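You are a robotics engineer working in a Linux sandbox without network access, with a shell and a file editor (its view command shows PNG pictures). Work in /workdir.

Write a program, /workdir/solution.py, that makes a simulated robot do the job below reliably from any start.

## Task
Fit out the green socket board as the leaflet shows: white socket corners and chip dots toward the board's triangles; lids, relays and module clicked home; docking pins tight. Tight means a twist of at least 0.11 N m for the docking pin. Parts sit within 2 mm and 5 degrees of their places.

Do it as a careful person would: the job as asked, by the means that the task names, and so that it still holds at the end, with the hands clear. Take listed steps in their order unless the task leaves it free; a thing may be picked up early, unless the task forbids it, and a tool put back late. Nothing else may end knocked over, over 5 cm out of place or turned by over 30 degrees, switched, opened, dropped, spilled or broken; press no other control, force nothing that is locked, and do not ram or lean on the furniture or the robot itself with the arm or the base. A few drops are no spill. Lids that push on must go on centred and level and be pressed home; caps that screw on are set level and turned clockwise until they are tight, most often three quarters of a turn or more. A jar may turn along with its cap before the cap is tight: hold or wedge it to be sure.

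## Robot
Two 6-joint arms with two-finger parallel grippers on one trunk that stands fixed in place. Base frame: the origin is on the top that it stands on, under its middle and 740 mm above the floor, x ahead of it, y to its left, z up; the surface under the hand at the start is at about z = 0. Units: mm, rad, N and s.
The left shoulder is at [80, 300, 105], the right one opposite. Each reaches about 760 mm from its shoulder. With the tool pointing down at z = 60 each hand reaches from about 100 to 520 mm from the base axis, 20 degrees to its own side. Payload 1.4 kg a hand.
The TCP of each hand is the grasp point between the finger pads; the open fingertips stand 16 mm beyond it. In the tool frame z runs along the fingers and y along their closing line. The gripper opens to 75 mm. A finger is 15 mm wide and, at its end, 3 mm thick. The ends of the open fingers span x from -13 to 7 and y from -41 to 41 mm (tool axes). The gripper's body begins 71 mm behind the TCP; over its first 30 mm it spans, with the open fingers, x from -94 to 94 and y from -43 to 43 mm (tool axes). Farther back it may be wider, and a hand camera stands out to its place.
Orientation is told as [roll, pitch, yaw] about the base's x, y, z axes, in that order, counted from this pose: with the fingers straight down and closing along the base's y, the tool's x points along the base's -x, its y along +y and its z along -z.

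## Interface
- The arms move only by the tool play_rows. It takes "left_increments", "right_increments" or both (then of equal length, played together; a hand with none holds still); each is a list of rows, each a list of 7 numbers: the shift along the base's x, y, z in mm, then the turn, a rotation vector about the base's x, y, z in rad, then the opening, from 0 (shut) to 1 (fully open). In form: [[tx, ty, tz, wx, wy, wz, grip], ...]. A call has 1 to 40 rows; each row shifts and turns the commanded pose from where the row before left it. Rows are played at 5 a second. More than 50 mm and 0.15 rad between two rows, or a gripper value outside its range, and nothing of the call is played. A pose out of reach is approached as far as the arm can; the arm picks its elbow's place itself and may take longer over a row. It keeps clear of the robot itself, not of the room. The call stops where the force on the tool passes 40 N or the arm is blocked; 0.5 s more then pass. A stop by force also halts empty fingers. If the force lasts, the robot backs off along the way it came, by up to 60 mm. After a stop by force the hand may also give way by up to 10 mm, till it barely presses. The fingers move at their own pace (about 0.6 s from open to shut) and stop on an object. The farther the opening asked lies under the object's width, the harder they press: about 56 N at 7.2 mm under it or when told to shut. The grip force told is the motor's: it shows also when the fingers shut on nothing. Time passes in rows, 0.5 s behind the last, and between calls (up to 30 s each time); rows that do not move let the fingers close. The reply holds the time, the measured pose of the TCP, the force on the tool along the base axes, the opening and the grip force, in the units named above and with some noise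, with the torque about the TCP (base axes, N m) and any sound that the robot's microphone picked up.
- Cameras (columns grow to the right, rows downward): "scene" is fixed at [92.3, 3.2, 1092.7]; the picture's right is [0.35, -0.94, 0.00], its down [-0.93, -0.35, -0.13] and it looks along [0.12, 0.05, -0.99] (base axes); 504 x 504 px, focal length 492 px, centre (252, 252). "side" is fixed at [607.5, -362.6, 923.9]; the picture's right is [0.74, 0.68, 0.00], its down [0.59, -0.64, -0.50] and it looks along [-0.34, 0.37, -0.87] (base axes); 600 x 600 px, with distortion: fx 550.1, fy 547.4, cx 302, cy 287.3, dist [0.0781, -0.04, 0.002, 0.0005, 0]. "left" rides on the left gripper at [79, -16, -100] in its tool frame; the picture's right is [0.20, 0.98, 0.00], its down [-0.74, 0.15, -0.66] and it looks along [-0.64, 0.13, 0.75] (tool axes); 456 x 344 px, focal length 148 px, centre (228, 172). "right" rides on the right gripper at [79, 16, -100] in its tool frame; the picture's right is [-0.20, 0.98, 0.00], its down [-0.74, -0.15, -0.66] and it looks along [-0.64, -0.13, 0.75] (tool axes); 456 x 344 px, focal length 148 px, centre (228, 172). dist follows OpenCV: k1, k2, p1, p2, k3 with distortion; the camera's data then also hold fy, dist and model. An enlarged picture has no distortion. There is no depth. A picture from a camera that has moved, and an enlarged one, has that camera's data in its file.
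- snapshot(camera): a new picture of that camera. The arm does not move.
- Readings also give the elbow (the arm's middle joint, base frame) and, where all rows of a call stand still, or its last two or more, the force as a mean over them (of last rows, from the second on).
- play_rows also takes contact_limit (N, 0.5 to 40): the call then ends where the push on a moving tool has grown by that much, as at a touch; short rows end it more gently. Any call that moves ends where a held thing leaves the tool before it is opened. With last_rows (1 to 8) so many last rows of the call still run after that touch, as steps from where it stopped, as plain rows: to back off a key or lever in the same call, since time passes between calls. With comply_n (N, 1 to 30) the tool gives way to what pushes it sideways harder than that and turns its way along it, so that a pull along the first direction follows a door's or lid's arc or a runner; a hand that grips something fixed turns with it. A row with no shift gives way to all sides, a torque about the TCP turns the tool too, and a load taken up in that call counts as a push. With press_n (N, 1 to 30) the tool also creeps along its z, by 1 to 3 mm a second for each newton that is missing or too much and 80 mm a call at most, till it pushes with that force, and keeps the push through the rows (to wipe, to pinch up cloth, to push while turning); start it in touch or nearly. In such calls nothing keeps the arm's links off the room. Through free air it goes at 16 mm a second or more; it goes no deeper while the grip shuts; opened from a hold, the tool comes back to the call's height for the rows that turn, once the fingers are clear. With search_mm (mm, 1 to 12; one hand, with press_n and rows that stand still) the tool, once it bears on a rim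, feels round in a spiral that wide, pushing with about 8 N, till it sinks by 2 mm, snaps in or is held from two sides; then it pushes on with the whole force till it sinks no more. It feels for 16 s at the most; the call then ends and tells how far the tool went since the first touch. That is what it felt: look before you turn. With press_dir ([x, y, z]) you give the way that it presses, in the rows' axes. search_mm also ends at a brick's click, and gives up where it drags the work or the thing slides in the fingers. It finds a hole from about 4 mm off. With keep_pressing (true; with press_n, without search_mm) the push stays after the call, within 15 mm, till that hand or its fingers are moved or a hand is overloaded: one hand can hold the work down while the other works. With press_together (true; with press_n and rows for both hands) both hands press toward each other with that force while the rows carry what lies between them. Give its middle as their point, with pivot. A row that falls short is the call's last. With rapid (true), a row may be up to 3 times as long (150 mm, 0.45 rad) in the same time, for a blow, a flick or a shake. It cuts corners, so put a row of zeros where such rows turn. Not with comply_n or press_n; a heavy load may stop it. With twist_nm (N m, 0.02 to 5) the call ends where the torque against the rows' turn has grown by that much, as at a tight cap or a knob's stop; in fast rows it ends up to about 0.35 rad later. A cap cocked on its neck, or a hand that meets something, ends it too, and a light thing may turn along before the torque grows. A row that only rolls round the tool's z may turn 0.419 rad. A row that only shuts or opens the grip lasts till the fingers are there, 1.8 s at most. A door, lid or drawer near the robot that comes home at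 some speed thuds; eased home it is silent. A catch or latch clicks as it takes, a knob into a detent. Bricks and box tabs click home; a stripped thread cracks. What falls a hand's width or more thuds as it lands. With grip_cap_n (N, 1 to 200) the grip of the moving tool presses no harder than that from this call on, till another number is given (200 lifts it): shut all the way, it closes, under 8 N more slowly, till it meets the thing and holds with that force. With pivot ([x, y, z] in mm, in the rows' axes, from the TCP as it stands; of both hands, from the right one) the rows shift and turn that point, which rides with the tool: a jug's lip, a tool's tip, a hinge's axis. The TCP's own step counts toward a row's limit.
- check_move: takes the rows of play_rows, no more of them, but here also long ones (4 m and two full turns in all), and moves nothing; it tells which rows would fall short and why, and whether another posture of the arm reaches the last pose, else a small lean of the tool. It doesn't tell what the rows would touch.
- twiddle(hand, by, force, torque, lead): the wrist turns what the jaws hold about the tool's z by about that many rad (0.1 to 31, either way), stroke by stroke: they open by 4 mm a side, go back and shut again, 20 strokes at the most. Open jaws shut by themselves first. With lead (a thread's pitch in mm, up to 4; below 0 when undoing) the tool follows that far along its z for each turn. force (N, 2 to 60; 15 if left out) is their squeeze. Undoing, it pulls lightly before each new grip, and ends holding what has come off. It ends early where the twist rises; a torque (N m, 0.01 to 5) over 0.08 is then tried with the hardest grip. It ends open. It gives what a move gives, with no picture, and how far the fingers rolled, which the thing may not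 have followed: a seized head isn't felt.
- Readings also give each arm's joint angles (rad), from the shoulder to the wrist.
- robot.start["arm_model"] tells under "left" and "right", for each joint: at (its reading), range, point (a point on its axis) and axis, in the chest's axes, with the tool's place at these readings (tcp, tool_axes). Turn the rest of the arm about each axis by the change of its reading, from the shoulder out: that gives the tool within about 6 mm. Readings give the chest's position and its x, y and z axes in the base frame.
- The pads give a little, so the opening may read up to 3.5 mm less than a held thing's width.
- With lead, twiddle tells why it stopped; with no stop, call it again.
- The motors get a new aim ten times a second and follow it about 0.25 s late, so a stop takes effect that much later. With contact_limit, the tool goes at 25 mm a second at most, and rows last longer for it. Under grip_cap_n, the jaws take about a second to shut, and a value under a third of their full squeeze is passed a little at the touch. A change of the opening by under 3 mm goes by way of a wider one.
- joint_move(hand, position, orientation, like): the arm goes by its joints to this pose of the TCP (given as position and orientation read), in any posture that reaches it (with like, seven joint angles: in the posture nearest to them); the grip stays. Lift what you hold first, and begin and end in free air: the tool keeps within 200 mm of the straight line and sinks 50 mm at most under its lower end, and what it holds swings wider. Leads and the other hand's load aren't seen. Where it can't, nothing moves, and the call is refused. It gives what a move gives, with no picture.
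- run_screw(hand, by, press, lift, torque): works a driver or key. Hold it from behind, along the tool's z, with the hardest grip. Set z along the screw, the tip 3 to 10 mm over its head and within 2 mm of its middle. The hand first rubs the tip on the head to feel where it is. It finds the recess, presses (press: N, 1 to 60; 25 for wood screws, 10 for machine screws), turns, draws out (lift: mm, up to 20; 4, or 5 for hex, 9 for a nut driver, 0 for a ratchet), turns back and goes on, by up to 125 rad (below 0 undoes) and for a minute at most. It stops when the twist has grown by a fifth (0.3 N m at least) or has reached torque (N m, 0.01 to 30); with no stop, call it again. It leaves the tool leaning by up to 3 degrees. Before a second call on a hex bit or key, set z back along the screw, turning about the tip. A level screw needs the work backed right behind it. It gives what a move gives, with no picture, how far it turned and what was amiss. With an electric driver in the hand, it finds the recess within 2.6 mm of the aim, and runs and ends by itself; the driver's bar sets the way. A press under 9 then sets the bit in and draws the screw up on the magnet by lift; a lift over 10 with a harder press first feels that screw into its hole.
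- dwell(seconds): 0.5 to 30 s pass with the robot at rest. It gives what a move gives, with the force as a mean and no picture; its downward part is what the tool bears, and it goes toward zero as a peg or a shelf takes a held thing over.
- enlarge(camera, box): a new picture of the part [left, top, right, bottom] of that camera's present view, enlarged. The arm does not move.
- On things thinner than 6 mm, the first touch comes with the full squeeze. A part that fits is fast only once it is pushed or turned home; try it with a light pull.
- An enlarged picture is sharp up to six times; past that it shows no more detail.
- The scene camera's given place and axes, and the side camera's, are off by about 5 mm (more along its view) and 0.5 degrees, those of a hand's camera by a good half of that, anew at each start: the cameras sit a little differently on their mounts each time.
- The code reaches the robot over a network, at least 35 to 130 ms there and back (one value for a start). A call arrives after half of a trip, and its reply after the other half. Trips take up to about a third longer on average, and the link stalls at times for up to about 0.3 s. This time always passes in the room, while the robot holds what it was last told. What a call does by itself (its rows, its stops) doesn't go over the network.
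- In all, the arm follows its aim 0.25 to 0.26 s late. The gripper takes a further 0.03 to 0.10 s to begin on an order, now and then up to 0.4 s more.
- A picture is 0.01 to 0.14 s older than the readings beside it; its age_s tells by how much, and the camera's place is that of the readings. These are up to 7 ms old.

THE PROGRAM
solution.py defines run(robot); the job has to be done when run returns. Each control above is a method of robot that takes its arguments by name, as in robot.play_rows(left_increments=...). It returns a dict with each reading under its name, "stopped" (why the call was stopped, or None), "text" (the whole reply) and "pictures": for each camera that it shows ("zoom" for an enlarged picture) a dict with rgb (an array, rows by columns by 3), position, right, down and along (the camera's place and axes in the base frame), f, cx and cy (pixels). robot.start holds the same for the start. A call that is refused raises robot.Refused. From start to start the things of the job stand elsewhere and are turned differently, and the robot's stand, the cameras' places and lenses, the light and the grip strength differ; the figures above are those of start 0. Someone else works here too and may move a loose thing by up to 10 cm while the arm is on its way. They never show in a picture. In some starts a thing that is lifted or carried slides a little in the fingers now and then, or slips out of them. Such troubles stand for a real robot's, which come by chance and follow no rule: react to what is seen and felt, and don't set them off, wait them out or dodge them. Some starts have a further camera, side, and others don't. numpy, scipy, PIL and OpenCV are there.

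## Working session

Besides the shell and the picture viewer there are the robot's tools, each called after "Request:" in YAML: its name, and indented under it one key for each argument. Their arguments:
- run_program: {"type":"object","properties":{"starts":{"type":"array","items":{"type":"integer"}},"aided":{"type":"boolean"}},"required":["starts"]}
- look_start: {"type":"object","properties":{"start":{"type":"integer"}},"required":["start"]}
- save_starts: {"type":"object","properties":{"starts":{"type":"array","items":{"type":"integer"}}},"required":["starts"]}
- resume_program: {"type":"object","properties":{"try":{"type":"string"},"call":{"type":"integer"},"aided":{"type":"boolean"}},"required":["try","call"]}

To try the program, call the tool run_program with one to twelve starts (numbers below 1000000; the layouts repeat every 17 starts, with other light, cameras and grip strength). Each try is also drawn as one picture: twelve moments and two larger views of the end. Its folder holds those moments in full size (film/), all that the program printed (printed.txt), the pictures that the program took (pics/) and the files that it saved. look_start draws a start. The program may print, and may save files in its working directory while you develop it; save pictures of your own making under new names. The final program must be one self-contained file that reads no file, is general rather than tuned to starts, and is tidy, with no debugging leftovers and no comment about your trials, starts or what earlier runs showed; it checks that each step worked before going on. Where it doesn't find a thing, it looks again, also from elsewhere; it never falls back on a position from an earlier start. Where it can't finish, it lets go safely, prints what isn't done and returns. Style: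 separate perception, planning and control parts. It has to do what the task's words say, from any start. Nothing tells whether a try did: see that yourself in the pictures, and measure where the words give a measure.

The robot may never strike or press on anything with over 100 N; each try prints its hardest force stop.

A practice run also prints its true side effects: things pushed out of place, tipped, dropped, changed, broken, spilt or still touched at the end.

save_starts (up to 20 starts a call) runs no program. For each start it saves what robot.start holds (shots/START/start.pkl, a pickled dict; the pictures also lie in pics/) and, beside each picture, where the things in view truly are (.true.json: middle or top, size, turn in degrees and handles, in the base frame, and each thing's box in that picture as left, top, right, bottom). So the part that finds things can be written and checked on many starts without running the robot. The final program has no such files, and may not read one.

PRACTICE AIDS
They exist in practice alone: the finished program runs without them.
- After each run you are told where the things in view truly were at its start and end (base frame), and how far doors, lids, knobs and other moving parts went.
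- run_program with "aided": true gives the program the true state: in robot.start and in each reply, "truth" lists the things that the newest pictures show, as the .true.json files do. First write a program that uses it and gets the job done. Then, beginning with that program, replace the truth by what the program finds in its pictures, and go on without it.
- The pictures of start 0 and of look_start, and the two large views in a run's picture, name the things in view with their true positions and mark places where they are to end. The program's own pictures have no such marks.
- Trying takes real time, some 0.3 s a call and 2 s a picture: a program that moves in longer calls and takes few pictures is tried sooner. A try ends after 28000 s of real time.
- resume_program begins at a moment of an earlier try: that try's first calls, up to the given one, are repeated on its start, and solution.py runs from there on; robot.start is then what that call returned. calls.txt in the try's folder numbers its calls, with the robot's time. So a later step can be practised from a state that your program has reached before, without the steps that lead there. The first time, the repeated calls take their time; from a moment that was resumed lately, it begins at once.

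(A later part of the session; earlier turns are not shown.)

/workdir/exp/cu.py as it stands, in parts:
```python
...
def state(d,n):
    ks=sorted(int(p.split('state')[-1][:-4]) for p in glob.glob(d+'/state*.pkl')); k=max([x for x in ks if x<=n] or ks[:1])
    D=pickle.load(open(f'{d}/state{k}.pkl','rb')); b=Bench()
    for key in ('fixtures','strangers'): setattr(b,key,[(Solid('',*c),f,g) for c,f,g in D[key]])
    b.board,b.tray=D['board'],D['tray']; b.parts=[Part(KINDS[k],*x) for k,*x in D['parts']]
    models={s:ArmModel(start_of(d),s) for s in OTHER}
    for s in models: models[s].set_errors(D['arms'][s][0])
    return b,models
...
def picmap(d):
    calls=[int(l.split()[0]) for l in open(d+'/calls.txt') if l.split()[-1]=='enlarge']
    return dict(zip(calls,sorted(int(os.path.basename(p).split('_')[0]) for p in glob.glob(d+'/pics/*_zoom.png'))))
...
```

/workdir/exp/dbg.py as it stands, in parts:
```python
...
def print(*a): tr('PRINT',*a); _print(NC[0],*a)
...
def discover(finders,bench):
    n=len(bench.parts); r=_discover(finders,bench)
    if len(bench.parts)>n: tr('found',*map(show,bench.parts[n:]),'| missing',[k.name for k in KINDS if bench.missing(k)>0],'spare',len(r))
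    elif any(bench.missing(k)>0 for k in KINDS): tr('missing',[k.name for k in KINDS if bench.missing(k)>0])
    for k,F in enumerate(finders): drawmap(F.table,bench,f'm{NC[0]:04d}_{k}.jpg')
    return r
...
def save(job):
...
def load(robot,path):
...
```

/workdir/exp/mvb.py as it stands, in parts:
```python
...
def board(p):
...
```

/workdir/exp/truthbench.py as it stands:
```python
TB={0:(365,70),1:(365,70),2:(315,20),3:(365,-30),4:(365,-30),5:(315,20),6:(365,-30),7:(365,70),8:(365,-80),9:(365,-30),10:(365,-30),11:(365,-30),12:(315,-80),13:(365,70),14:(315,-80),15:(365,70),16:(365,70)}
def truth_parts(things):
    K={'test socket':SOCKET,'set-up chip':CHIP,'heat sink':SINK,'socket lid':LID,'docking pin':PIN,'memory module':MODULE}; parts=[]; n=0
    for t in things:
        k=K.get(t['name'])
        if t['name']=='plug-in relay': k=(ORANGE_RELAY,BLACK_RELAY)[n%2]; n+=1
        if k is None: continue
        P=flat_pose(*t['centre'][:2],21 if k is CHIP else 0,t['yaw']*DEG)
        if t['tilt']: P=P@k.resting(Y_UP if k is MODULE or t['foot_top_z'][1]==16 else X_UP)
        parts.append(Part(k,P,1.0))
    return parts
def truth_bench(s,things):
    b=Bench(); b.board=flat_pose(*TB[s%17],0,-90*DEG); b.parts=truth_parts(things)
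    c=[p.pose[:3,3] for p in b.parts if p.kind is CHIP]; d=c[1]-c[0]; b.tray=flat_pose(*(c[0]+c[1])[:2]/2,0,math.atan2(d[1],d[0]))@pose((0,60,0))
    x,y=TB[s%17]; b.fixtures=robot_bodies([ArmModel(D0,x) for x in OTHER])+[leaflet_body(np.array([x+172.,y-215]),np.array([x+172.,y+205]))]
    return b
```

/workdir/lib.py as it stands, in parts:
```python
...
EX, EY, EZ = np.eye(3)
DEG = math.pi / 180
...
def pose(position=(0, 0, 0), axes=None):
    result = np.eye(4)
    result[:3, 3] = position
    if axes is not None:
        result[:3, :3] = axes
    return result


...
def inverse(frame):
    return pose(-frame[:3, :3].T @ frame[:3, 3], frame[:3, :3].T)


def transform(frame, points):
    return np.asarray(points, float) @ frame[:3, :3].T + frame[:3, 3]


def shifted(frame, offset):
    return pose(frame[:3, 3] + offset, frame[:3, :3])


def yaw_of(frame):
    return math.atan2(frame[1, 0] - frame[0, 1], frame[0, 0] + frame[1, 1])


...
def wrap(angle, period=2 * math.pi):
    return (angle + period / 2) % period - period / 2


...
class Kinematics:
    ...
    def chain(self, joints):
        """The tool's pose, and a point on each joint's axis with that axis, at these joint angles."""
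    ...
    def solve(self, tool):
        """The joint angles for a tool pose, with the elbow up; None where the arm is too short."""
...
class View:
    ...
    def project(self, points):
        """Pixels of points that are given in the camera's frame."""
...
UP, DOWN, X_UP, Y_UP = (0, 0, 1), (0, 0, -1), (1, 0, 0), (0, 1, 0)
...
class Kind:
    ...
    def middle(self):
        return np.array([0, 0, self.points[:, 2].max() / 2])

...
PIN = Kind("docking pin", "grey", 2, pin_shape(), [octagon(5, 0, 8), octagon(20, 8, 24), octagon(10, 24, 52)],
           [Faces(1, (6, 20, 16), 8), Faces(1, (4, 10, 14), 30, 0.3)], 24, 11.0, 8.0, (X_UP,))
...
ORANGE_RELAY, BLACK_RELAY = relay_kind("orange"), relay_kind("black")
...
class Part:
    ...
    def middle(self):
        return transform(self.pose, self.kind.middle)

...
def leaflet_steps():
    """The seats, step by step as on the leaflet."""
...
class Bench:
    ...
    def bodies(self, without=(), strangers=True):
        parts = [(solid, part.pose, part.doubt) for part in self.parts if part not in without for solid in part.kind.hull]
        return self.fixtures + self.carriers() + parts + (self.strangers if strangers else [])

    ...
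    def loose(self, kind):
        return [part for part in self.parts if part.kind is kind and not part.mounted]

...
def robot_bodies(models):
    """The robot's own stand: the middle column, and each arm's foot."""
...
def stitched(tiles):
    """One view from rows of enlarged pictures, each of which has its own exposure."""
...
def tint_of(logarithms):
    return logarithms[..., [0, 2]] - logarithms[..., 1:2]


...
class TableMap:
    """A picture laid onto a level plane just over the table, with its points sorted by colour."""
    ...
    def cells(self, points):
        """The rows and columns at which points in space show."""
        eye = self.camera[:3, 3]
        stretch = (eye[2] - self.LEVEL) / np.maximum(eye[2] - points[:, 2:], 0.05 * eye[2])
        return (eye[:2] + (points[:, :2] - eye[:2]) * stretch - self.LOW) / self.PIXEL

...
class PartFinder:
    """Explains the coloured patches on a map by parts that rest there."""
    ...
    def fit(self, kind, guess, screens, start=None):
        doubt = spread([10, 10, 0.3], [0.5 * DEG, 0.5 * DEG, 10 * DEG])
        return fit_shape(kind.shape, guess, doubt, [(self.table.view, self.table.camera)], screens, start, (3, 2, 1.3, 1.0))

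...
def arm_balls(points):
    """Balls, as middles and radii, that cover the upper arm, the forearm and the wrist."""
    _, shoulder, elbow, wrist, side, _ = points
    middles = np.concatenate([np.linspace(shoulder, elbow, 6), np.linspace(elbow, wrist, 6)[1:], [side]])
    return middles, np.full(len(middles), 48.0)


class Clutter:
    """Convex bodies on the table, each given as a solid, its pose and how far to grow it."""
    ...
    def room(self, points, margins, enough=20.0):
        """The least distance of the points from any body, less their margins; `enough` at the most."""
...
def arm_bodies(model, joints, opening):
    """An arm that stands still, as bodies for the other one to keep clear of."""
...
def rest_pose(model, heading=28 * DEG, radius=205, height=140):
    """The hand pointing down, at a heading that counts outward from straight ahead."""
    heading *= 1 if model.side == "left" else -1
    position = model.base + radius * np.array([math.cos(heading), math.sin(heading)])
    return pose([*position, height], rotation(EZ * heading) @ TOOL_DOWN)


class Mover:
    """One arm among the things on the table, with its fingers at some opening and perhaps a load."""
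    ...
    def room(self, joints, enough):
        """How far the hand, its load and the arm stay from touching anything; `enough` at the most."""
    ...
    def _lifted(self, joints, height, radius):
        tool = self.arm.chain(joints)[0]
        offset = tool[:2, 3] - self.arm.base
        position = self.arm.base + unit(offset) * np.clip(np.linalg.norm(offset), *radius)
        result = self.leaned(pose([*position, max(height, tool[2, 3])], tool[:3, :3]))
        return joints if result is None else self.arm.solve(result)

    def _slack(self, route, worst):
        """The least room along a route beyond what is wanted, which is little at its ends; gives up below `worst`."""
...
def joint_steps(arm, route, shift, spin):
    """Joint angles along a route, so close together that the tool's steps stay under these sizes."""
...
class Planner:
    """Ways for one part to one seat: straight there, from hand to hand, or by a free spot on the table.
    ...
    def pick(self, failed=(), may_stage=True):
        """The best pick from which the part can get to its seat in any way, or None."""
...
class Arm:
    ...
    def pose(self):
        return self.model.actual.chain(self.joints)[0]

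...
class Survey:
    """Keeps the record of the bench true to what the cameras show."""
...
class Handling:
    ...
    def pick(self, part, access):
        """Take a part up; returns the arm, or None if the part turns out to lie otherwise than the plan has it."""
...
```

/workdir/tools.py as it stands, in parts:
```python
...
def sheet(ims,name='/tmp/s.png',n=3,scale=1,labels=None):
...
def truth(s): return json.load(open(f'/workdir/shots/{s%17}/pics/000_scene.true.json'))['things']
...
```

```bash
cd /workdir && cat exp/cu.py exp/d43.py; ls runs/030_start29/m*.jpg | head -30; python3 - <<'E'
from PIL import Image
a=Image.open('/workdir/runs/030_start29/m0800_0.jpg'); b=Image.open('/workdir/runs/030_start28/m0858_0.jpg')
im=Image.new('RGB',(a.width,a.height*2)); im.paste(a,(0,0)); im.paste(b,(0,a.height)); im.save('/tmp/s.png')
E
```

```text
from tools import *
import json,os,functools
@functools.lru_cache(2)
def start_of(d): return next(x for x in (pickle.load(open(p,'rb'))['start'] for p in glob.glob(d+'/state*.pkl')) if x)
def state(d,n):
    ks=sorted(int(p.split('state')[-1][:-4]) for p in glob.glob(d+'/state*.pkl')); k=max([x for x in ks if x<=n] or ks[:1])
    D=pickle.load(open(f'{d}/state{k}.pkl','rb')); b=Bench()
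    for key in ('fixtures','strangers'): setattr(b,key,[(Solid('',*c),f,g) for c,f,g in D[key]])
    b.board,b.tray=D['board'],D['tray']; b.parts=[Part(KINDS[k],*x) for k,*x in D['parts']]
    models={s:ArmModel(start_of(d),s) for s in OTHER}
    for s in models: models[s].set_errors(D['arms'][s][0])
    return b,models
@functools.lru_cache(4)
def picmap(d):
    calls=[int(l.split()[0]) for l in open(d+'/calls.txt') if l.split()[-1]=='enlarge']
    return dict(zip(calls,sorted(int(os.path.basename(p).split('_')[0]) for p in glob.glob(d+'/pics/*_zoom.png'))))
def closeup(d,n,side):
    b,models=state(d,n); m=models[side]; n=picmap(d)[n]
    p=json.load(open(f'{d}/pics/{n:03d}_zoom.json')); p['rgb']=np.array(Image.open(f'{d}/pics/{n:03d}_zoom.png').convert('RGB')); v=View(p)
    q=m.nominal.solve(v.frame@inverse(m.given_mount)); tool=m.actual.chain(q)[0]
    return b,v,tool@m.mount,tool
exec(open('exp/cu.py').read())
b,M=state('runs/025_start43',727); print(M['left'].errors[:6]/DEG,M['left'].errors[12:])
part=b.loose(LID)[0]; seat=leaflet_steps()[3][1]; asked={}
def allows(tools):
    for s,p in tools.items():
        if s=='left' and math.dist(p[-1][:2,3],part.middle[:2])<30:
            asked[tuple(M[s].actual.solve(p[-1]).round(2))]=(-p[-1][:2,2]@unit(p[-1][:2,3]-M[s].base),M[s].nominal.chain(M[s].actual.solve(p[-1]))[0][:3,3].round()); return False
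    return True
P=Planner(b,M,allows,part,seat); P.pick()
for k,v in sorted(asked.items(),key=lambda x:-x[1][0]): print(np.array(k),'in %.2f'%v[0],v[1])
m=M['left']; seen=set()
for g in grasps_of(LID):
  for pl in alike(LID,part.pose):
    T=pl@g.tool; q=m.actual.solve(T)
    if q is None or abs(q[5])>.5 or tuple(q.round(2)) in seen: continue
    seen.add(tuple(q.round(2)))
    mv=Mover(m,P.clutter,g.width+13,tips_on_table=True); pts=transform(T,mv.points); _,ax,_=m.actual.chain(q); mid,rad=arm_balls(ax)
    own=np.linalg.norm(pts[::4,None]-mid[:6],axis=2)-rad[:6]-mv.margins[::4,None]/2
    worst=min(((Clutter([bd]).room(pts,mv.margins,10),transform(bd[1],bd[0].corners.mean(0)).round(),np.ptp(bd[0].corners,axis=0).round()) for bd in P.clutter.bodies),key=lambda x:x[0])
    print(q.round(2),'margin %.2f own %.0f'%(m.actual.margin(T),own.min()),'room %.1f'%mv.room(q,10),worst,'mount',P.mounting('left',g) is not None)
runs/030_start29/m0086_0.jpg
runs/030_start29/m0086_1.jpg
runs/030_start29/m0097_0.jpg
runs/030_start29/m0205_0.jpg
runs/030_start29/m0320_0.jpg
runs/030_start29/m0370_0.jpg
runs/030_start29/m0419_0.jpg
runs/030_start29/m0484_0.jpg
runs/030_start29/m0552_0.jpg
runs/030_start29/m0596_0.jpg
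runs/030_start29/m0634_0.jpg
runs/030_start29/m0682_0.jpg
runs/030_start29/m0730_0.jpg
runs/030_start29/m0800_0.jpg
runs/030_start29/m0815_0.jpg
runs/030_start29/m0826_0.jpg
runs/030_start29/m0841_0.jpg
runs/030_start29/m0946_0.jpg
runs/030_start29/m0957_0.jpg
runs/030_start29/m0968_0.jpg
runs/030_start29/m0979_0.jpg
runs/030_start29/m0990_0.jpg
runs/030_start29/m1001_0.jpg
runs/030_start29/m1012_0.jpg
runs/030_start29/m1023_0.jpg
runs/030_start29/m1034_0.jpg
runs/030_start29/m1045_0.jpg
runs/030_start29/m1088_0.jpg
runs/030_start29/m1132_0.jpg
runs/030_start29/m1202_0.jpg
```

View /tmp/s.png

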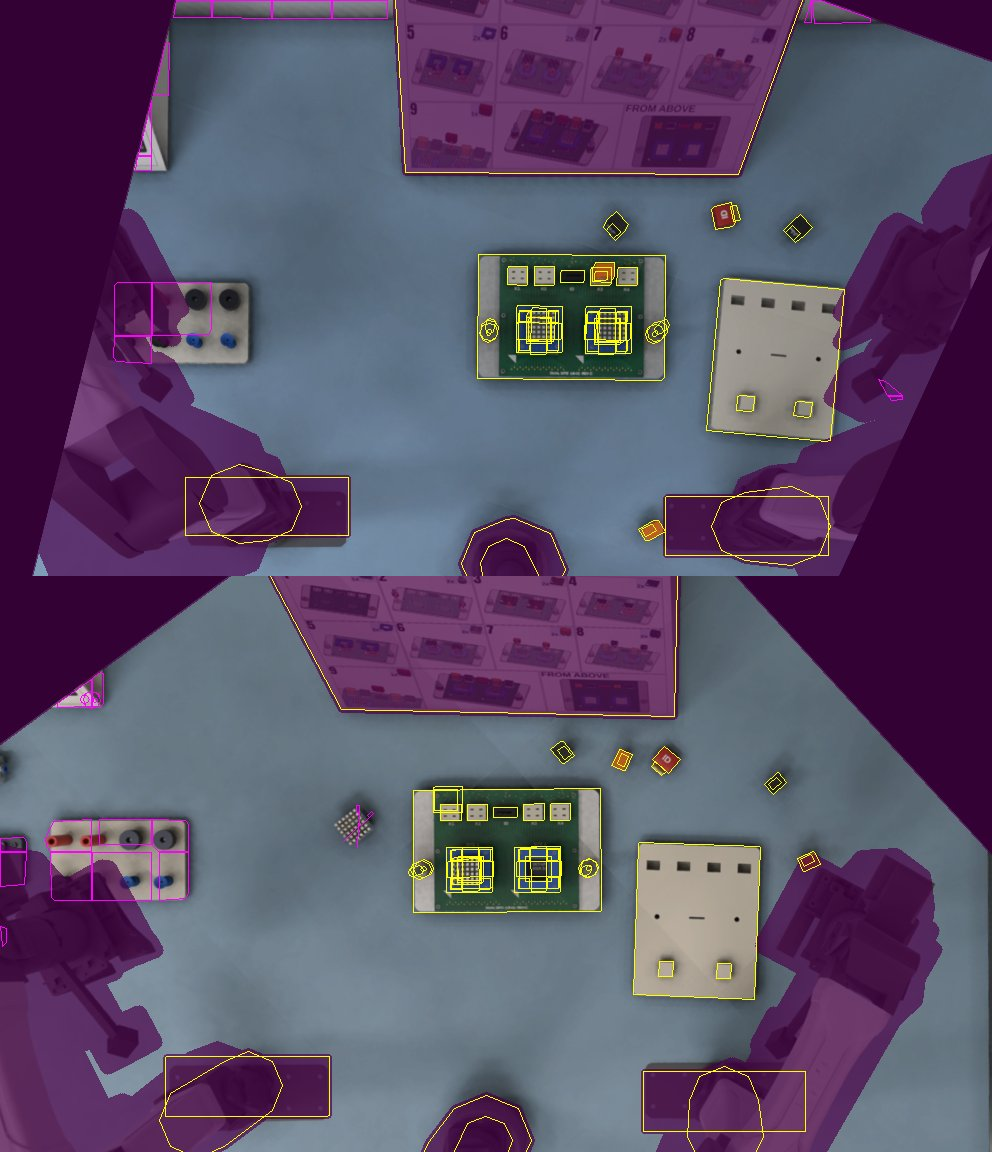

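```bash
cd /workdir && grep -n "GONE\|found\|missing\|NO PAINT\|_look_at" runs/030_start{28,19,23,18,30,29}/trace.txt | cut -c1-420
```

```text
runs/030_start28/trace.txt:15:  84 found lid[449 264 9] lid[189 126 9] socket[315 274 8] orange relay[469 -159 16] orange relay[343 -391 16] module[467 -211 6](0, 1, 0) chip[209 -214 23] black relay[440 -350 16] chip[207 -286 23] black relay[479 -85 16] heat sink[292 183 13] heat sink[420 60 13](0, 0, -1) docking pin[239 -370 10](1, 0, 0) docking pin[178 -127 26] | missing ['socket'] spare 4
runs/030_start28/trace.txt:16:  84 _look_at [560.0 -440.0 12.0]
runs/030_start28/trace.txt:17:  88 missing ['socket']
runs/030_start28/trace.txt:18:  88 _look_at [100.0 440.0 12.0]
runs/030_start28/trace.txt:19:  94 missing ['socket']
runs/030_start28/trace.txt:20:  94 _look_at [60.0 0.0 12.0]
runs/030_start28/trace.txt:21: 100 missing ['socket']
runs/030_start28/trace.txt:22: 100 _look_at [620.0 420.0 12.0]
runs/030_start28/trace.txt:23: 108 missing ['socket']
runs/030_start28/trace.txt:24: 108 _look_at [100.0 200.0 12.0]
runs/030_start28/trace.txt:25: 112 missing ['socket']
runs/030_start28/trace.txt:26: 112 _look_at [100.0 -260.0 12.0]
runs/030_start28/trace.txt:27: 118 missing ['socket']
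runs/030_start28/trace.txt:28: 118 _look_at [120.0 300.0 12.0]
runs/030_start28/trace.txt:29: 124 missing ['socket']
runs/030_start28/trace.txt:30: 124 _look_at [80.0 -400.0 12.0]
runs/030_start28/trace.txt:31: 130 missing ['socket']
runs/030_start28/trace.txt:32: 130 _look_at [60.0 200.0 12.0]
runs/030_start28/trace.txt:33: 136 missing ['socket']
runs/030_start28/trace.txt:34: 136 _look_at [620.0 -360.0 12.0]
runs/030_start28/trace.txt:35: 142 missing ['socket']
runs/030_start28/trace.txt:36: 142 _look_at [100.0 -300.0 12.0]
runs/030_start28/trace.txt:37: 146 missing ['socket']
runs/030_start28/trace.txt:38: 146 _look_at [120.0 340.0 12.0]
runs/030_start28/trace.txt:39: 155 found socket[224 355 8] | missing [] spare 0
runs/030_start28/trace.txt:42: 171  GONE socket[224 355 8]
runs/030_start28/trace.txt:43: 171  missing ['socket']
runs/030_start28/trace.txt:116: 280  missing ['socket']
runs/030_start28/trace.txt:129: 316  missing ['socket']
runs/030_start28/trace.txt:221: 464  missing ['socket']
runs/030_start28/trace.txt:256: 510  missing ['socket']
runs/030_start28/trace.txt:257: 521  missing ['socket']
runs/030_start28/trace.txt:258: 521  _look_at [560.0 -440.0 12.0]
runs/030_start28/trace.txt:259: 525  missing ['socket']
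runs/030_start28/trace.txt:260: 525  _look_at [100.0 440.0 12.0]
runs/030_start28/trace.txt:261: 531  missing ['socket']
runs/030_start28/trace.txt:262: 531  _look_at [60.0 0.0 12.0]
runs/030_start28/trace.txt:263: 535  missing ['socket']
runs/030_start28/trace.txt:264: 535  _look_at [620.0 420.0 12.0]
runs/030_start28/trace.txt:265: 539  missing ['socket']
runs/030_start28/trace.txt:266: 539  _look_at [100.0 200.0 12.0]
runs/030_start28/trace.txt:267: 543  missing ['socket']
runs/030_start28/trace.txt:268: 543  _look_at [100.0 -260.0 12.0]
runs/030_start28/trace.txt:269: 549  missing ['socket']
runs/030_start28/trace.txt:270: 549  _look_at [120.0 300.0 12.0]
runs/030_start28/trace.txt:271: 555  missing ['socket']
runs/030_start28/trace.txt:272: 555  _look_at [80.0 -400.0 12.0]
runs/030_start28/trace.txt:273: 561  missing ['socket']
runs/030_start28/trace.txt:274: 561  _look_at [60.0 200.0 12.0]
runs/030_start28/trace.txt:275: 567  missing ['socket']
runs/030_start28/trace.txt:276: 567  _look_at [100.0 -300.0 12.0]
runs/030_start28/trace.txt:277: 573  missing ['socket']
runs/030_start28/trace.txt:278: 573  _look_at [120.0 340.0 12.0]
runs/030_start28/trace.txt:279: 581  found socket[225 355 8] | missing [] spare 0
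runs/030_start28/trace.txt:600:1055  found black relay[489 -7 16] | missing [] spare 0
runs/030_start19/trace.txt:15:  84 found lid[133 198 9] lid[279 201 9] socket[150 19 8] orange relay[460 -72 16] orange relay[165 -109 16] module[453 -151 6](0, 1, 0) chip[246 -183 23] chip[245 -255 23] black relay[447 24 16] black relay[124 -130 16] heat sink[179 117 13] heat sink[408 199 13] docking pin[369 -377 26] docking pin[146 -47 26] | missing ['socket'] spare 0
runs/030_start19/trace.txt:16:  84 _look_at [160.0 340.0 12.0]
runs/030_start19/trace.txt:17:  89 found socket[166 378 8] | missing [] spare 0
runs/030_start19/trace.txt:342: 592  found lid[188 201 9] | missing [] spare 0
runs/030_start23/trace.txt:15:  84 found lid[481 360 9] lid[289 203 9] socket[496 -17 8] socket[347 329 8] orange relay[504 -92 16] orange relay[230 -282 16] module[513 -192 6](0, 1, 0) black relay[253 -116 16] chip[326 -200 23] chip[328 -272 23] black relay[385 -349 16] heat sink[122 128 13] heat sink[372 213 13] docking pin[205 -48 26] docking pin[168 -178 26] | missing [] spare 0
runs/030_start23/trace.txt:217: 390  found socket[499 62 8] | missing [] spare 0
runs/030_start18/trace.txt:15:  84 found lid[384 317 9] lid[435 236 9] socket[236 17 8] orange relay[191 -124 16] socket[284 322 8] orange relay[247 -138 16] module[517 -45 6](0, 1, 0) chip[318 -195 23] chip[325 -123 23] black relay[374 -278 16] black relay[512 -102 16] heat sink[246 155 13] heat sink[551 335 13] docking pin[241 -48 26] docking pin[332 -337 26] | missing [] spare 0
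runs/030_start30/trace.txt:15:  84 found lid[257 333 9] lid[449 330 9] orange relay[493 142 16] socket[207 49 8] socket[235 226 8] orange relay[505 -127 16] module[618 -204 6](0, 1, 0) chip[297 -119 23] chip[291 -191 23] black relay[252 -44 16] black relay[209 -217 16] heat sink[401 219 13] heat sink[334 241 13] docking pin[474 -248 26] docking pin[278 -49 10](1, 0, 0) | missing [] spare 2
runs/030_start29/trace.txt:15:  86 found lid[166 -40 9] lid[472 175 9] socket[163 101 8] orange relay[148 -102 16] orange relay[37 -194 16] socket[388 123 8] module[432 -291 6](0, 1, 0) chip[195 -312 23] chip[188 -384 23] black relay[411 -375 16] black relay[414 -149 16] heat sink[250 75 14] heat sink[200 292 14] docking pin[277 -241 26] docking pin[418 -73 26] | missing [] spare 0
```

```bash
cd /workdir && python3 - <<'E'
from PIL import Image
a=Image.open('/workdir/runs/030_start28/m0084_0.jpg'); b=Image.open('/workdir/runs/030_start28/m0084_1.jpg')
im=Image.new('RGB',(a.width,a.height*2)); im.paste(a,(0,0)); im.paste(b,(0,a.height)); im.save('/tmp/s.png')
E
sed -n 1,12p runs/030_start28/calls.txt; sed -n 60,90p runs/030_start28/calls.txt | tr '\n' ';'
```

```text
1 1.8 s play_rows
2 2.0 s enlarge
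3 2.1 s enlarge
4 2.3 s enlarge
5 2.5 s enlarge
6 2.6 s enlarge
7 2.8 s enlarge
8 3.0 s enlarge
9 3.2 s enlarge
10 3.3 s enlarge
11 5.5 s enlarge
12 5.7 s check_move
60 57.1 s play_rows;61 58.0 s play_rows;62 58.2 s enlarge;63 58.7 s check_move;64 63.8 s play_rows;65 64.0 s enlarge;66 64.1 s enlarge;67 64.3 s enlarge;68 64.4 s enlarge;69 64.6 s enlarge;70 64.8 s enlarge;71 64.9 s enlarge;72 65.1 s enlarge;73 65.3 s enlarge;74 68.1 s play_rows;75 68.3 s enlarge;76 68.5 s enlarge;77 68.7 s enlarge;78 68.9 s enlarge;79 69.0 s enlarge;80 69.2 s enlarge;81 69.4 s enlarge;82 69.5 s enlarge;83 69.7 s enlarge;84 72.6 s play_rows;85 94.8 s check_move;86 98.4 s play_rows;87 99.3 s play_rows;88 99.5 s enlarge;89 99.9 s check_move;90 103.6 s play_rows;
```

View /tmp/s.png

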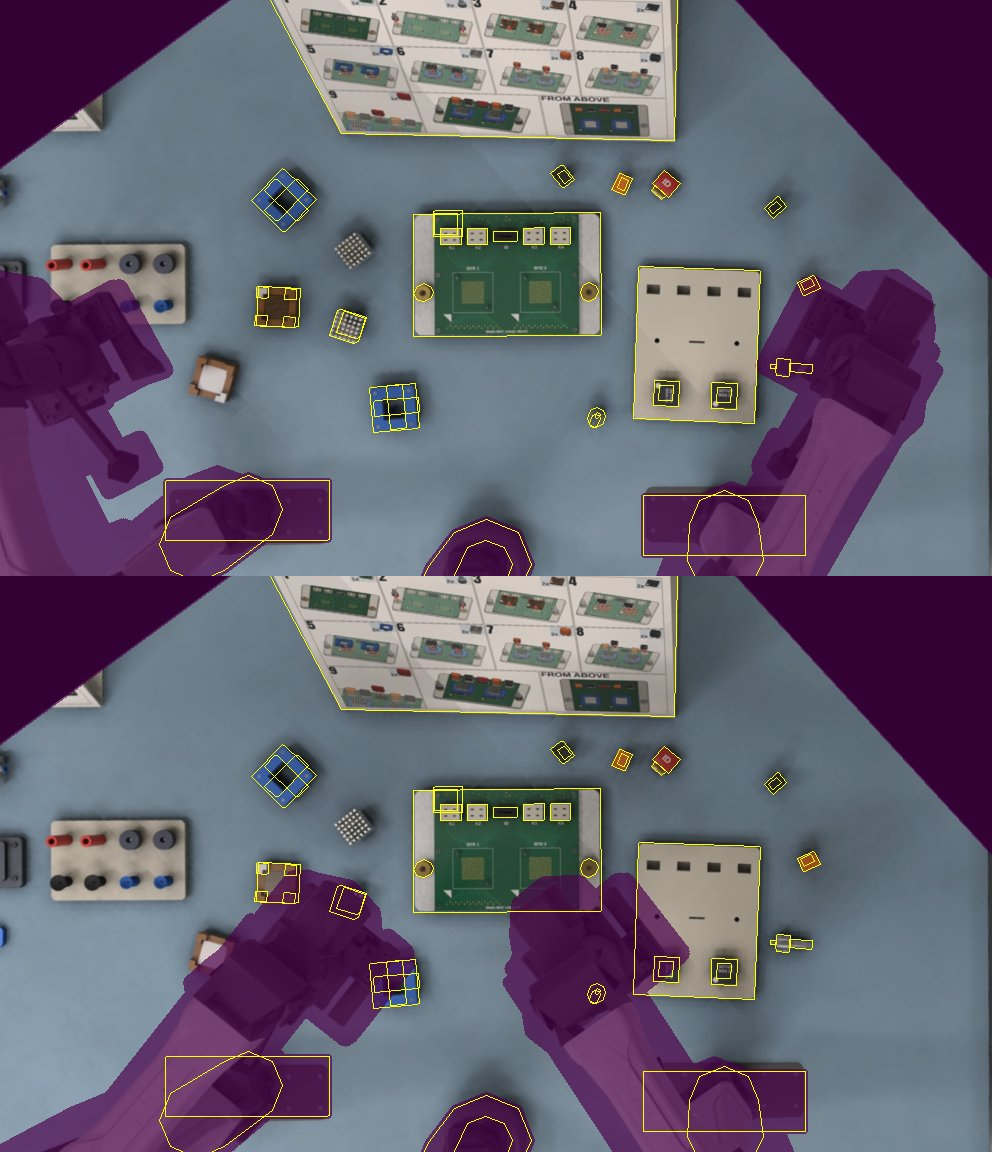

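```bash
cd /workdir && cat > exp/fl.py <<'E'
# replay of the first look of runs:  ./py exp/fl.py RUNDIR...
exec(open('exp/cu.py').read()); exec(open('exp/truthbench.py').read())
import sys,time
def pic(d,n):
    n=picmap(d)[n]; p=json.load(open(f'{d}/pics/{n:03d}_zoom.json')); p['rgb']=np.array(Image.open(f'{d}/pics/{n:03d}_zoom.png').convert('RGB')); return p
def scene_calls(d):
    pm=picmap(d); ns=sorted(pm); out=[]; k=0
    while k<len(ns):
        if all(ns[k]+j in pm for j in range(9)) and pic_is_scene(d,ns[k]): out.append(ns[k]); k+=9
        else: k+=1
    return out
def pic_is_scene(d,n): return json.load(open(f'{d}/pics/{picmap(d)[n]:03d}_zoom.json'))['position'][2]>800
def raw_state(d,n):
    ks=sorted(int(p.split('state')[-1][:-4]) for p in glob.glob(d+'/state*.pkl')); k=max([x for x in ks if x<=n] or ks[:1]); return pickle.load(open(f'{d}/state{k}.pkl','rb'))
def scene_map(d,n,stance=(),fixtures=None):
    b,M=state(d,n); v=stitched([[pic(d,n+3*r+c) for c in range(3)] for r in range(3)])
    return TableMap(v,raw_state(d,n)['camera'],(b.fixtures if fixtures is None else fixtures)+[x for m in M.values() for x in arm_bodies(m,m.actual.solve(shifted(rest_pose(m,*stance),-4*EZ)),75)])
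def first_look(d):
    b,M=state(d,0); first=min(int(p.split('state')[-1][:-4]) for p in glob.glob(d+'/state*.pkl')); cs=[c for c in scene_calls(d) if 30<c<first][:2]
    fx=robot_bodies(M.values()); tables=[scene_map(d,cs[0],(12*DEG,320) if d.endswith('38') else (),fx),scene_map(d,cs[1],Survey.INWARD,fx)]
    b.parts=[]; b.strangers=[]; F=[PartFinder(t,b) for t in tables]; discover(F,b); return b,F
def compare(d,b,F,verbose=False):
    s=int(d.split('start')[-1]); T=truth_bench(s,truth(s)); fix=b.board@inverse(T.board); out=[]
    for p in T.parts: p.pose=fix@p.pose
    for p in T.parts:
        c=[q for q in b.parts if q.kind is p.kind and np.linalg.norm(q.middle-p.middle)<12]
        if not c:
            out.append(f'MISS {p.kind.name} {p.middle.round()} '+' '.join(f'[{x.kind.name} sc{x.score:.2f} su{x.fit.support:.2f} sh{x.shown:.2f}]' for f in F for x in f.explained.values() if x and np.linalg.norm(transform(x.fit.pose,x.kind.middle)-p.middle)<20)); continue
        q=c[0]; dd=np.linalg.norm(q.middle-p.middle); same=abs(q.pose[2,:3]@p.pose[2,:3])>.9 and (p.up!=UP or q.up==UP)
        ya=wrap(yaw_of(q.pose)-yaw_of(p.pose),2*math.pi/p.kind.turns)/DEG if p.up==UP and p.kind is not PIN else 0
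        if dd>5 or not same or abs(ya)>5: out.append(f'{p.kind.name} d{dd:.1f} same{same} yaw{ya:.0f}')
    for q in b.parts:
        if not any(q.kind is p.kind and np.linalg.norm(q.middle-p.middle)<12 for p in T.parts):
            out.append(f'FALSE {q.kind.name} {q.middle.round()} '+' '.join(f'[sc{x.score:.2f} su{x.fit.support:.2f} sh{x.shown:.2f}]' for f in F for x in f.explained.values() if x and x.kind is q.kind and np.linalg.norm(x.fit.pose[:3,3]-q.pose[:3,3])<.1))
    return out
if __name__=='__main__':
    for d in sys.argv[1:]:
        t=time.time(); b,F=first_look(d); print(d,'%.0fs'%(time.time()-t),compare(d,b,F),flush=True)
E
(./py exp/fl.py runs/030_start{28,38,18,19,23,27} > /tmp/a.txt 2>&1 & ./py exp/fl.py runs/030_start{29,30} runs/025_start{34,37,39,41,43} > /tmp/b.txt 2>&1; wait; cat /tmp/a.txt /tmp/b.txt)
```

```text
runs/030_start28 18s ['MISS socket [225. 353.   8.] [socket sc0.12 su0.63 sh1.00] [chip sc-0.32 su0.43 sh1.00] [docking pin sc0.04 su0.35 sh1.00] [socket sc0.04 su0.31 sh0.64]', 'MISS heat sink [386. 174.  13.] [chip sc-0.05 su0.42 sh1.00] [black relay sc-0.04 su0.55 sh1.00] [heat sink sc0.38 su0.55 sh1.00] [docking pin sc0.30 su0.52 sh1.00] [docking pin sc0.32 su0.56 sh1.00]', 'FALSE heat sink [420.  60.  13.] [sc0.32 su0.60 sh1.00]']
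runs/030_start38 25s ['MISS socket [369. 218.   8.] [socket sc0.22 su0.41 sh0.28] [socket sc0.63 su0.76 sh0.47] [orange relay sc0.31 su0.49 sh0.94] [heat sink sc-0.01 su0.29 sh0.77] [heat sink sc0.00 su0.32 sh0.76]', 'MISS chip [ 311. -205.   23.] [chip sc0.46 su0.71 sh1.00]', 'MISS chip [ 316. -277.   23.] [chip sc0.44 su0.70 sh1.00] [heat sink sc0.22 su0.29 sh0.45]', 'MISS lid [259. 169.   9.] [lid sc0.08 su0.35 sh0.35]', 'MISS orange relay [ 200. -349.   16.] ', 'black relay d0.3 sameTrue yaw-8', 'MISS black relay [ 198. -302.   16.] [heat sink sc0.04 su0.26 sh0.44] [docking pin sc0.44 su0.75 sh0.18] [black relay sc0.34 su0.60 sh0.19] [heat sink sc0.05 su0.28 sh0.43] [docking pin sc0.10 su0.30 sh0.51]', 'FALSE chip [ 319. -215.   13.] [sc0.46 su0.71 sh1.00]', 'FALSE chip [ 325. -288.   13.] [sc0.44 su0.70 sh1.00]']
runs/030_start18 10s []
runs/030_start19 9s ['MISS socket [166. 379.   8.] ']
runs/030_start23 16s []
runs/030_start27 11s []
runs/030_start29 12s ['heat sink d5.8 sameTrue yaw-1']
runs/030_start30 12s ['heat sink d6.0 sameTrue yaw-0']
runs/025_start34 12s ['MISS docking pin [136. 131.  26.] [heat sink sc0.06 su0.35 sh1.00] [docking pin sc0.22 su0.64 sh1.00] [docking pin sc0.21 su0.65 sh1.00]', 'FALSE docking pin [386. -35.  10.] [sc0.86 su0.90 sh1.00]']
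runs/025_start37 12s ['heat sink d6.2 sameTrue yaw0', 'MISS docking pin [ 229. -287.   26.] [heat sink sc0.04 su0.35 sh1.00] [docking pin sc0.14 su0.71 sh1.00]', 'FALSE docking pin [430.  83.  10.] [sc0.51 su0.55 sh0.80]']
runs/025_start39 14s []
runs/025_start41 14s []
runs/025_start43 14s []
```

```bash
cd /workdir && cat > exp/g1.py <<'E'
exec(open('exp/fl.py').read().split("if __name__")[0])
d='runs/030_start28'; b,M=state(d,0); t=scene_map(d,65,(),robot_bodies(M.values()))
ims=[]
for P in ([225,353,8],[315,274,8],[386,174,13]):
    u=t.view.project(transform(inverse(t.camera),np.array(P,float))).astype(int); ims.append(cv2.resize(t.view.rgb[u[1]-50:u[1]+50,u[0]-50:u[0]+50],(300,300)))
    c=t.cells(np.array([P],float))[0].astype(int); sl=np.s_[c[0]-30:c[0]+30,c[1]-30:c[1]+30]; im=np.zeros((60,60,3),np.uint8)
    for n,col in dict(grey=(190,190,190),brown=(150,90,30),red=(255,0,0),blue=(0,0,255),green=(0,140,0),black=(60,0,60)).items(): im[t.paints[n][sl]]=col
    ims.append(cv2.resize(im[::-1,::-1],(300,300),interpolation=0)); print(tint_of(t.logarithms[c[0],c[1]-20:c[1]+21:3]).T.round(2),t.light[c[0],c[1]-20:c[1]+21:3].round(1))
sheet(ims,n=2)
E
./py exp/g1.py
```

```text
[[ 0.05  0.3   0.29  0.26  0.04  0.05  0.05  0.04  0.03  0.04  0.04  0.04
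   0.15  0.29]
 [ 0.02 -0.25 -0.26 -0.19 -0.01 -0.01 -0.01 -0.01 -0.01 -0.01 -0.01 -0.01
  -0.08 -0.23]] [-1.1 -0.4  0.   0.   0.4  0.4  0.4  0.4  0.4  0.4  0.4  0.4  0.2 -0. ]
[[ 0.02  0.39  0.42  0.39  0.28  0.31  0.32  0.29  0.3   0.28  0.31  0.33
   0.44  0.42]
 [-0.02 -0.54 -0.64 -0.57 -0.36 -0.39 -0.37 -0.34 -0.28 -0.42 -0.32 -0.39
  -0.61 -0.61]] [-1.1 -0.5 -0.2 -0.4 -0.8 -0.7 -0.8 -0.7 -0.7 -0.7 -0.7 -0.8 -0.3 -0.2]
[[-0.15 -0.14 -0.08  0.01  0.04  0.03  0.05  0.03  0.05  0.04  0.05  0.06
   0.06 -0.03]
 [ 0.1   0.07  0.02 -0.06 -0.07 -0.05 -0.11 -0.04 -0.09 -0.05 -0.09 -0.07
  -0.07  0.03]] [-0.3 -0.4 -0.5 -0.4 -0.5  0.2 -0.8  0.2 -0.7  0.  -0.4 -0.5 -0.6 -0.2]
```

View /tmp/s.png

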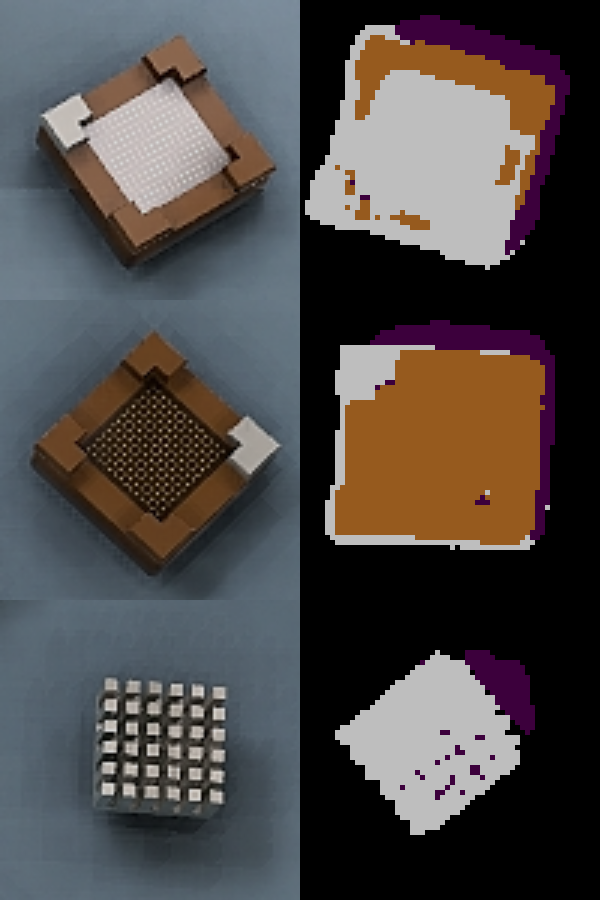

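```bash
cd /workdir && t(){ grep -v "fit_\|_measure\|search_shape\|stops so far\|_sight" runs/030_start$1/trace.txt | awk -v a=$2 -v b=$3 '$1>=a && $1<=b' | cut -c1-230; }; t 38 0 540 | grep -v "missing \[\|_look_at" | awk '!/_stroke/ || ++n%4==0' | head -60; echo ...; t 38 780 1125 | awk '!/_stroke/ || ++n%4==0' | grep -v " missing \[\|_look_at"| head -60
```

```text
 108 found lid[397 310 9] socket[160 153 8] orange relay[191 12 16] module[226 -177 6](0, 1, 0) chip[319 -215 13] chip[325 -288 13] black relay[516 -243 16] heat sink[224 339 13] heat sink[455 206 13] docking pin[369 -364 26] dock
 146 attempt docking pin tries 14 failed 0
 148  STATE 148 t 159.2 real 262 cpu 47
 161  choose docking pin tries 13 failed 0
 161  = choose (docking pin[369 -364 26], right docking pin, Acc(right w20 gap6 lean0 at[369 -364 -0] c0.6))  cpu 3s
 161  pick docking pin[369 -364 26] Acc(right w20 gap6 lean0 at[369 -364 -0] c0.6)
 165     recognise 0.65 len 533 (0, 0, 1)
 169   = take True F[0 -1 1] w18.5 
 172  = pick right  
 172  mount right right docking pin Acc(right w20 gap6 lean1 at[361 -126 16] c0.0 mounts)
 176   _insert right right docking pin [361.0 -125.6 15.7] [361.0 -125.1 99.8]
 187    = _slide_home True re 0.0 F[4 2 3] w18.5 
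 187   = _insert False  
 208   = _stroke (4.03, False) tq 0.09 F[2 -1 2] w18.6 
 234   = _stroke (4.01, False) tq 0.03 F[3 1 1] w18.2 
 255     !! stopped in row 11 (right hand): the torque grew by the amount asked; the commanded pose is now the measured one {'stopped in row 11 (right hand)': 'the torque grew by the amount asked; the commanded pose is now the mea
 261     !! stopped in row 3 (right hand): the torque grew by the amount asked; the commanded pose is now the measured one {'stopped in row 3 (right hand)': 'the torque grew by the amount asked; the commanded pose is now the measu
 261   = _stroke (0.16, True) tq -0.15 F[2 3 2] w18.7 
 265 = attempt None  cpu 9s
 265 attempt docking pin tries 13 failed 0
 267  STATE 267 t 384.4 real 549 cpu 56
 280  choose docking pin tries 12 failed 0
 280  = choose (docking pin[568 -349 26], left docking pin, Acc(right w20 gap6 lean0 at[568 -349 -0] c1.2))  
 280  pick docking pin[568 -349 26] Acc(right w20 gap6 lean0 at[568 -349 -0] c1.2)
 284     recognise 0.66 len 520 (0, 0, 1)
 291   = take True F[5 -1 3] w18.6 
 294  = pick right  
 294  mount right left docking pin Acc(right w20 gap6 lean1 at[359 80 16] c0.0 mounts)
 299   _insert right left docking pin [359.3 80.4 15.7] [358.5 80.3 99.8]
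 310    = _slide_home True re 0.0 F[3 6 6] w18.9 
 310   = _insert False  
 335   = _stroke (0.64, False) tq 0.07 F[-5 -10 -1] w18.4 
 366   = _stroke (0.64, False) tq 0.05 F[-4 -11 1] w18.3 
 396   = _stroke (0.64, False) tq 0.05 F[-4 -8 0] w18.4 
 425   = _stroke (0.78, False) tq 0.11 F[-7 -11 1] w18.6 
 455   = _stroke (0.77, False) tq 0.11 F[6 8 2] w18.5 
 487   = _stroke (0.78, False) tq 0.1 F[7 10 3] w18.3 
 495   SETBACK the right arm cannot reach
 495  PRINT Setback: the right arm cannot reach.
 495 = attempt None  cpu 10s
 495 attempt docking pin tries 12 failed 1
 498  STATE 498 t 629.9 real 825 cpu 66
...
 916  choose docking pin tries 11 failed 1
 916  = choose (docking pin[401 391 10](1, 0, 0), left docking pin, Acc(left w20 gap6 lean8 at[427 391 10] c10.8))  
 916  pick docking pin[401 391 10](1, 0, 0) Acc(left w20 gap6 lean8 at[427 391 10] c10.8)
 920     recognise 0.28 len 551 (0, 0, 1)
 920   SETBACK the docking pin is not where it was
 920  PRINT Setback: the docking pin is not where it was.
 920 = attempt None  cpu 35s
 920 attempt docking pin tries 11 failed 2
 923  STATE 923 t 1135.0 real 1347 cpu 100
1045  choose docking pin tries 10 failed 2
1045  = choose (docking pin[366 93 26], left docking pin, Acc(left w10 gap6 lean0 at[366 93 0] c0.9))  
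1045  pick docking pin[366 93 26] Acc(left w10 gap6 lean0 at[366 93 0] c0.9)
1049     recognise 0.53 len 631 (0, 0, 1)
1049  choose docking pin tries 10 failed 2
1049  = choose (docking pin[357 79 49], left docking pin, Acc(left w20 gap6 lean1 at[357 80 23] c0.6 mounts))  
1049  pick docking pin[357 79 49] Acc(left w20 gap6 lean1 at[357 80 23] c0.6 mounts)
1053     recognise 0.57 len 534 (0, 0, 1)
1059   = take True F[-0 1 -0] w18.5 
1062  = pick left  
1062  mount left left docking pin Acc(left w20 gap6 lean2 at[359 80 16] c0.0 mounts)
1066   _insert left left docking pin [359.3 80.4 15.7] [359.3 82.5 99.8]
1073    = _slide_home True re 0.0 F[-0 4 -11] w18.2 
1073   = _insert False  
1082   SETBACK the left arm was stopped: stopped in row 1 (left hand): the force on the tool passed its limit at 42 N (the readings are from after the stop); the commanded pose is now the measured one
1082  PRINT Setback: the left arm was stopped: stopped in row 1 (left hand): the force on the tool passed its limit at 42 N (the readings are from after the stop); the commanded pose is now the measured one.
1082 = attempt None  cpu 14s
1082 attempt docking pin tries 10 failed 3
1084  STATE 1084 t 1325.4 real 1549 cpu 114
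1097  = move_board None [380.1 -20.5] 
1097  choose docking pin tries 9 failed 3
1097  = choose (docking pin[426 -36 27](1, 0, 0), left docking pin, Acc(left w20 gap6 lean24 at[424 -62 27] c13.8))  cpu 3s
1097  pick docking pin[426 -36 27](1, 0, 0) Acc(left w20 gap6 lean24 at[424 -62 27] c13.8)
1101     recognise 0.26 len 762 (0, 0, 1)
1101   SETBACK the docking pin is not where it was
1101  PRINT Setback: the docking pin is not where it was.
1101 attempt docking pin tries 9 failed 4
1104  STATE 1104 t 1344.1 real 1576 cpu 120
1117  choose docking pin tries 8 failed 4
1117  = choose (docking pin[315 67 27](1, 0, 0), left docking pin, Acc(right w20 gap6 lean8 at[290 60 27] c10.2))  
1117  pick docking pin[315 67 27](1, 0, 0) Acc(right w20 gap6 lean8 at[290 60 27] c10.2)
1121     recognise 0.27 len 645 (0, 0, 1)
1121   SETBACK the docking pin is not where it was
1121  PRINT Setback: the docking pin is not where it was.
1121 attempt docking pin tries 8 failed 5
1124  STATE 1124 t 1363.1 real 1607 cpu 123
```

View /workdir/runs/030_start38/m0094_0.jpg

```text
The path /workdir/runs/030_start38/m0094_0.jpg does not exist. Please provide a valid path.
```

```bash
cd /workdir && cat > exp/r29.py <<'E'
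exec(open('exp/cu.py').read())
b,M=state('runs/030_start29',789)
part=b.loose(ORANGE_RELAY)[0]; seat=leaflet_steps()[5][0]
P=Planner(b,M,lambda t:'right' not in t or t['right'][-1][0,3]>120,part,seat); a=P.pick(); print(a.side,a.tool.round(2),a.clear[:3,3])
m=M['left']; o=M['right']; bodies=b.bodies()+arm_bodies(o,o.actual.solve(rest_pose(o)),75)
mv=Mover(m,Clutter(bodies),a.opening); q0=m.actual.solve(rest_pose(m)); end=m.actual.solve(a.clear); print(end.round(2))
def who(q):
    tool,ax,_=m.actual.chain(q); pts=transform(tool,mv.points); mid,rad=arm_balls(ax)
    w=min(((min(Clutter([bd]).room(pts,mv.margins,30),99),'hand',k) for k,bd in enumerate(bodies))); w2=min(((Clutter([bd]).room(mid[4:],rad[4:],30),'arm',k) for k,bd in enumerate(bodies))); w=min(w,w2); bd=bodies[w[2]]
    return round(w[0],1),w[1],transform(bd[1],bd[0].corners.mean(0)).round(),np.ptp(bd[0].corners,axis=0).round(),'tcp',tool[:3,3].round()
print(who(end))
for heading,radius,height in itertools.product((None,),((0,999),(190,400),(230,300)),(90,145)):
    middle=[mv._lifted(j,height,radius) for j in (q0,end)]; route=[q0,mv._lifted(q0,height,(0,999)),*middle,mv._lifted(end,height,(0,999)),end]
    st=joint_steps(m.actual,route,14.,.1); r=[mv.room(q,20) for q in st]; print(radius,height,'%.1f'%mv._slack(route,-99),who(st[int(np.argmin(r))]))
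E
./py exp/r29.py
```

```text
left [[   0.79    0.5    -0.36   42.03]
 [   0.46   -0.86   -0.21 -190.44]
 [  -0.41    0.     -0.91   28.2 ]
 [   0.      0.      0.      1.  ]] [  42.03264783 -190.44278345   64.33055637]
[ 1.55  0.7   1.06  1.09  1.15 -1.08]
(np.float64(5.0), 'hand', array([  41., -317.,   70.]), array([ 86.,  86., 140.]), 'tcp', array([  42., -190.,   64.]))
(0, 999) 90 -23.6 (np.float64(-15.9), 'arm', array([  48., -317.,  375.]), array([162., 162., 135.]), 'tcp', array([  56., -188.,   92.]))
(0, 999) 145 -33.4 (np.float64(-24.2), 'arm', array([  48., -317.,  375.]), array([162., 162., 135.]), 'tcp', array([  42., -194.,   99.]))
(190, 400) 90 -26.6 (np.float64(-16.3), 'arm', array([  48., -317.,  375.]), array([162., 162., 135.]), 'tcp', array([  43., -181.,   92.]))
(190, 400) 145 -33.4 (np.float64(-24.2), 'arm', array([  48., -317.,  375.]), array([162., 162., 135.]), 'tcp', array([  42., -194.,   99.]))
(230, 300) 90 -43.8 (np.float64(-31.8), 'hand', array([-67., -15., 345.]), array([ 65.,  65., 700.]), 'tcp', array([ 49., -13.,  94.]))
(230, 300) 145 -34.8 (np.float64(-24.2), 'arm', array([  48., -317.,  375.]), array([162., 162., 135.]), 'tcp', array([  42., -194.,   99.]))
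```

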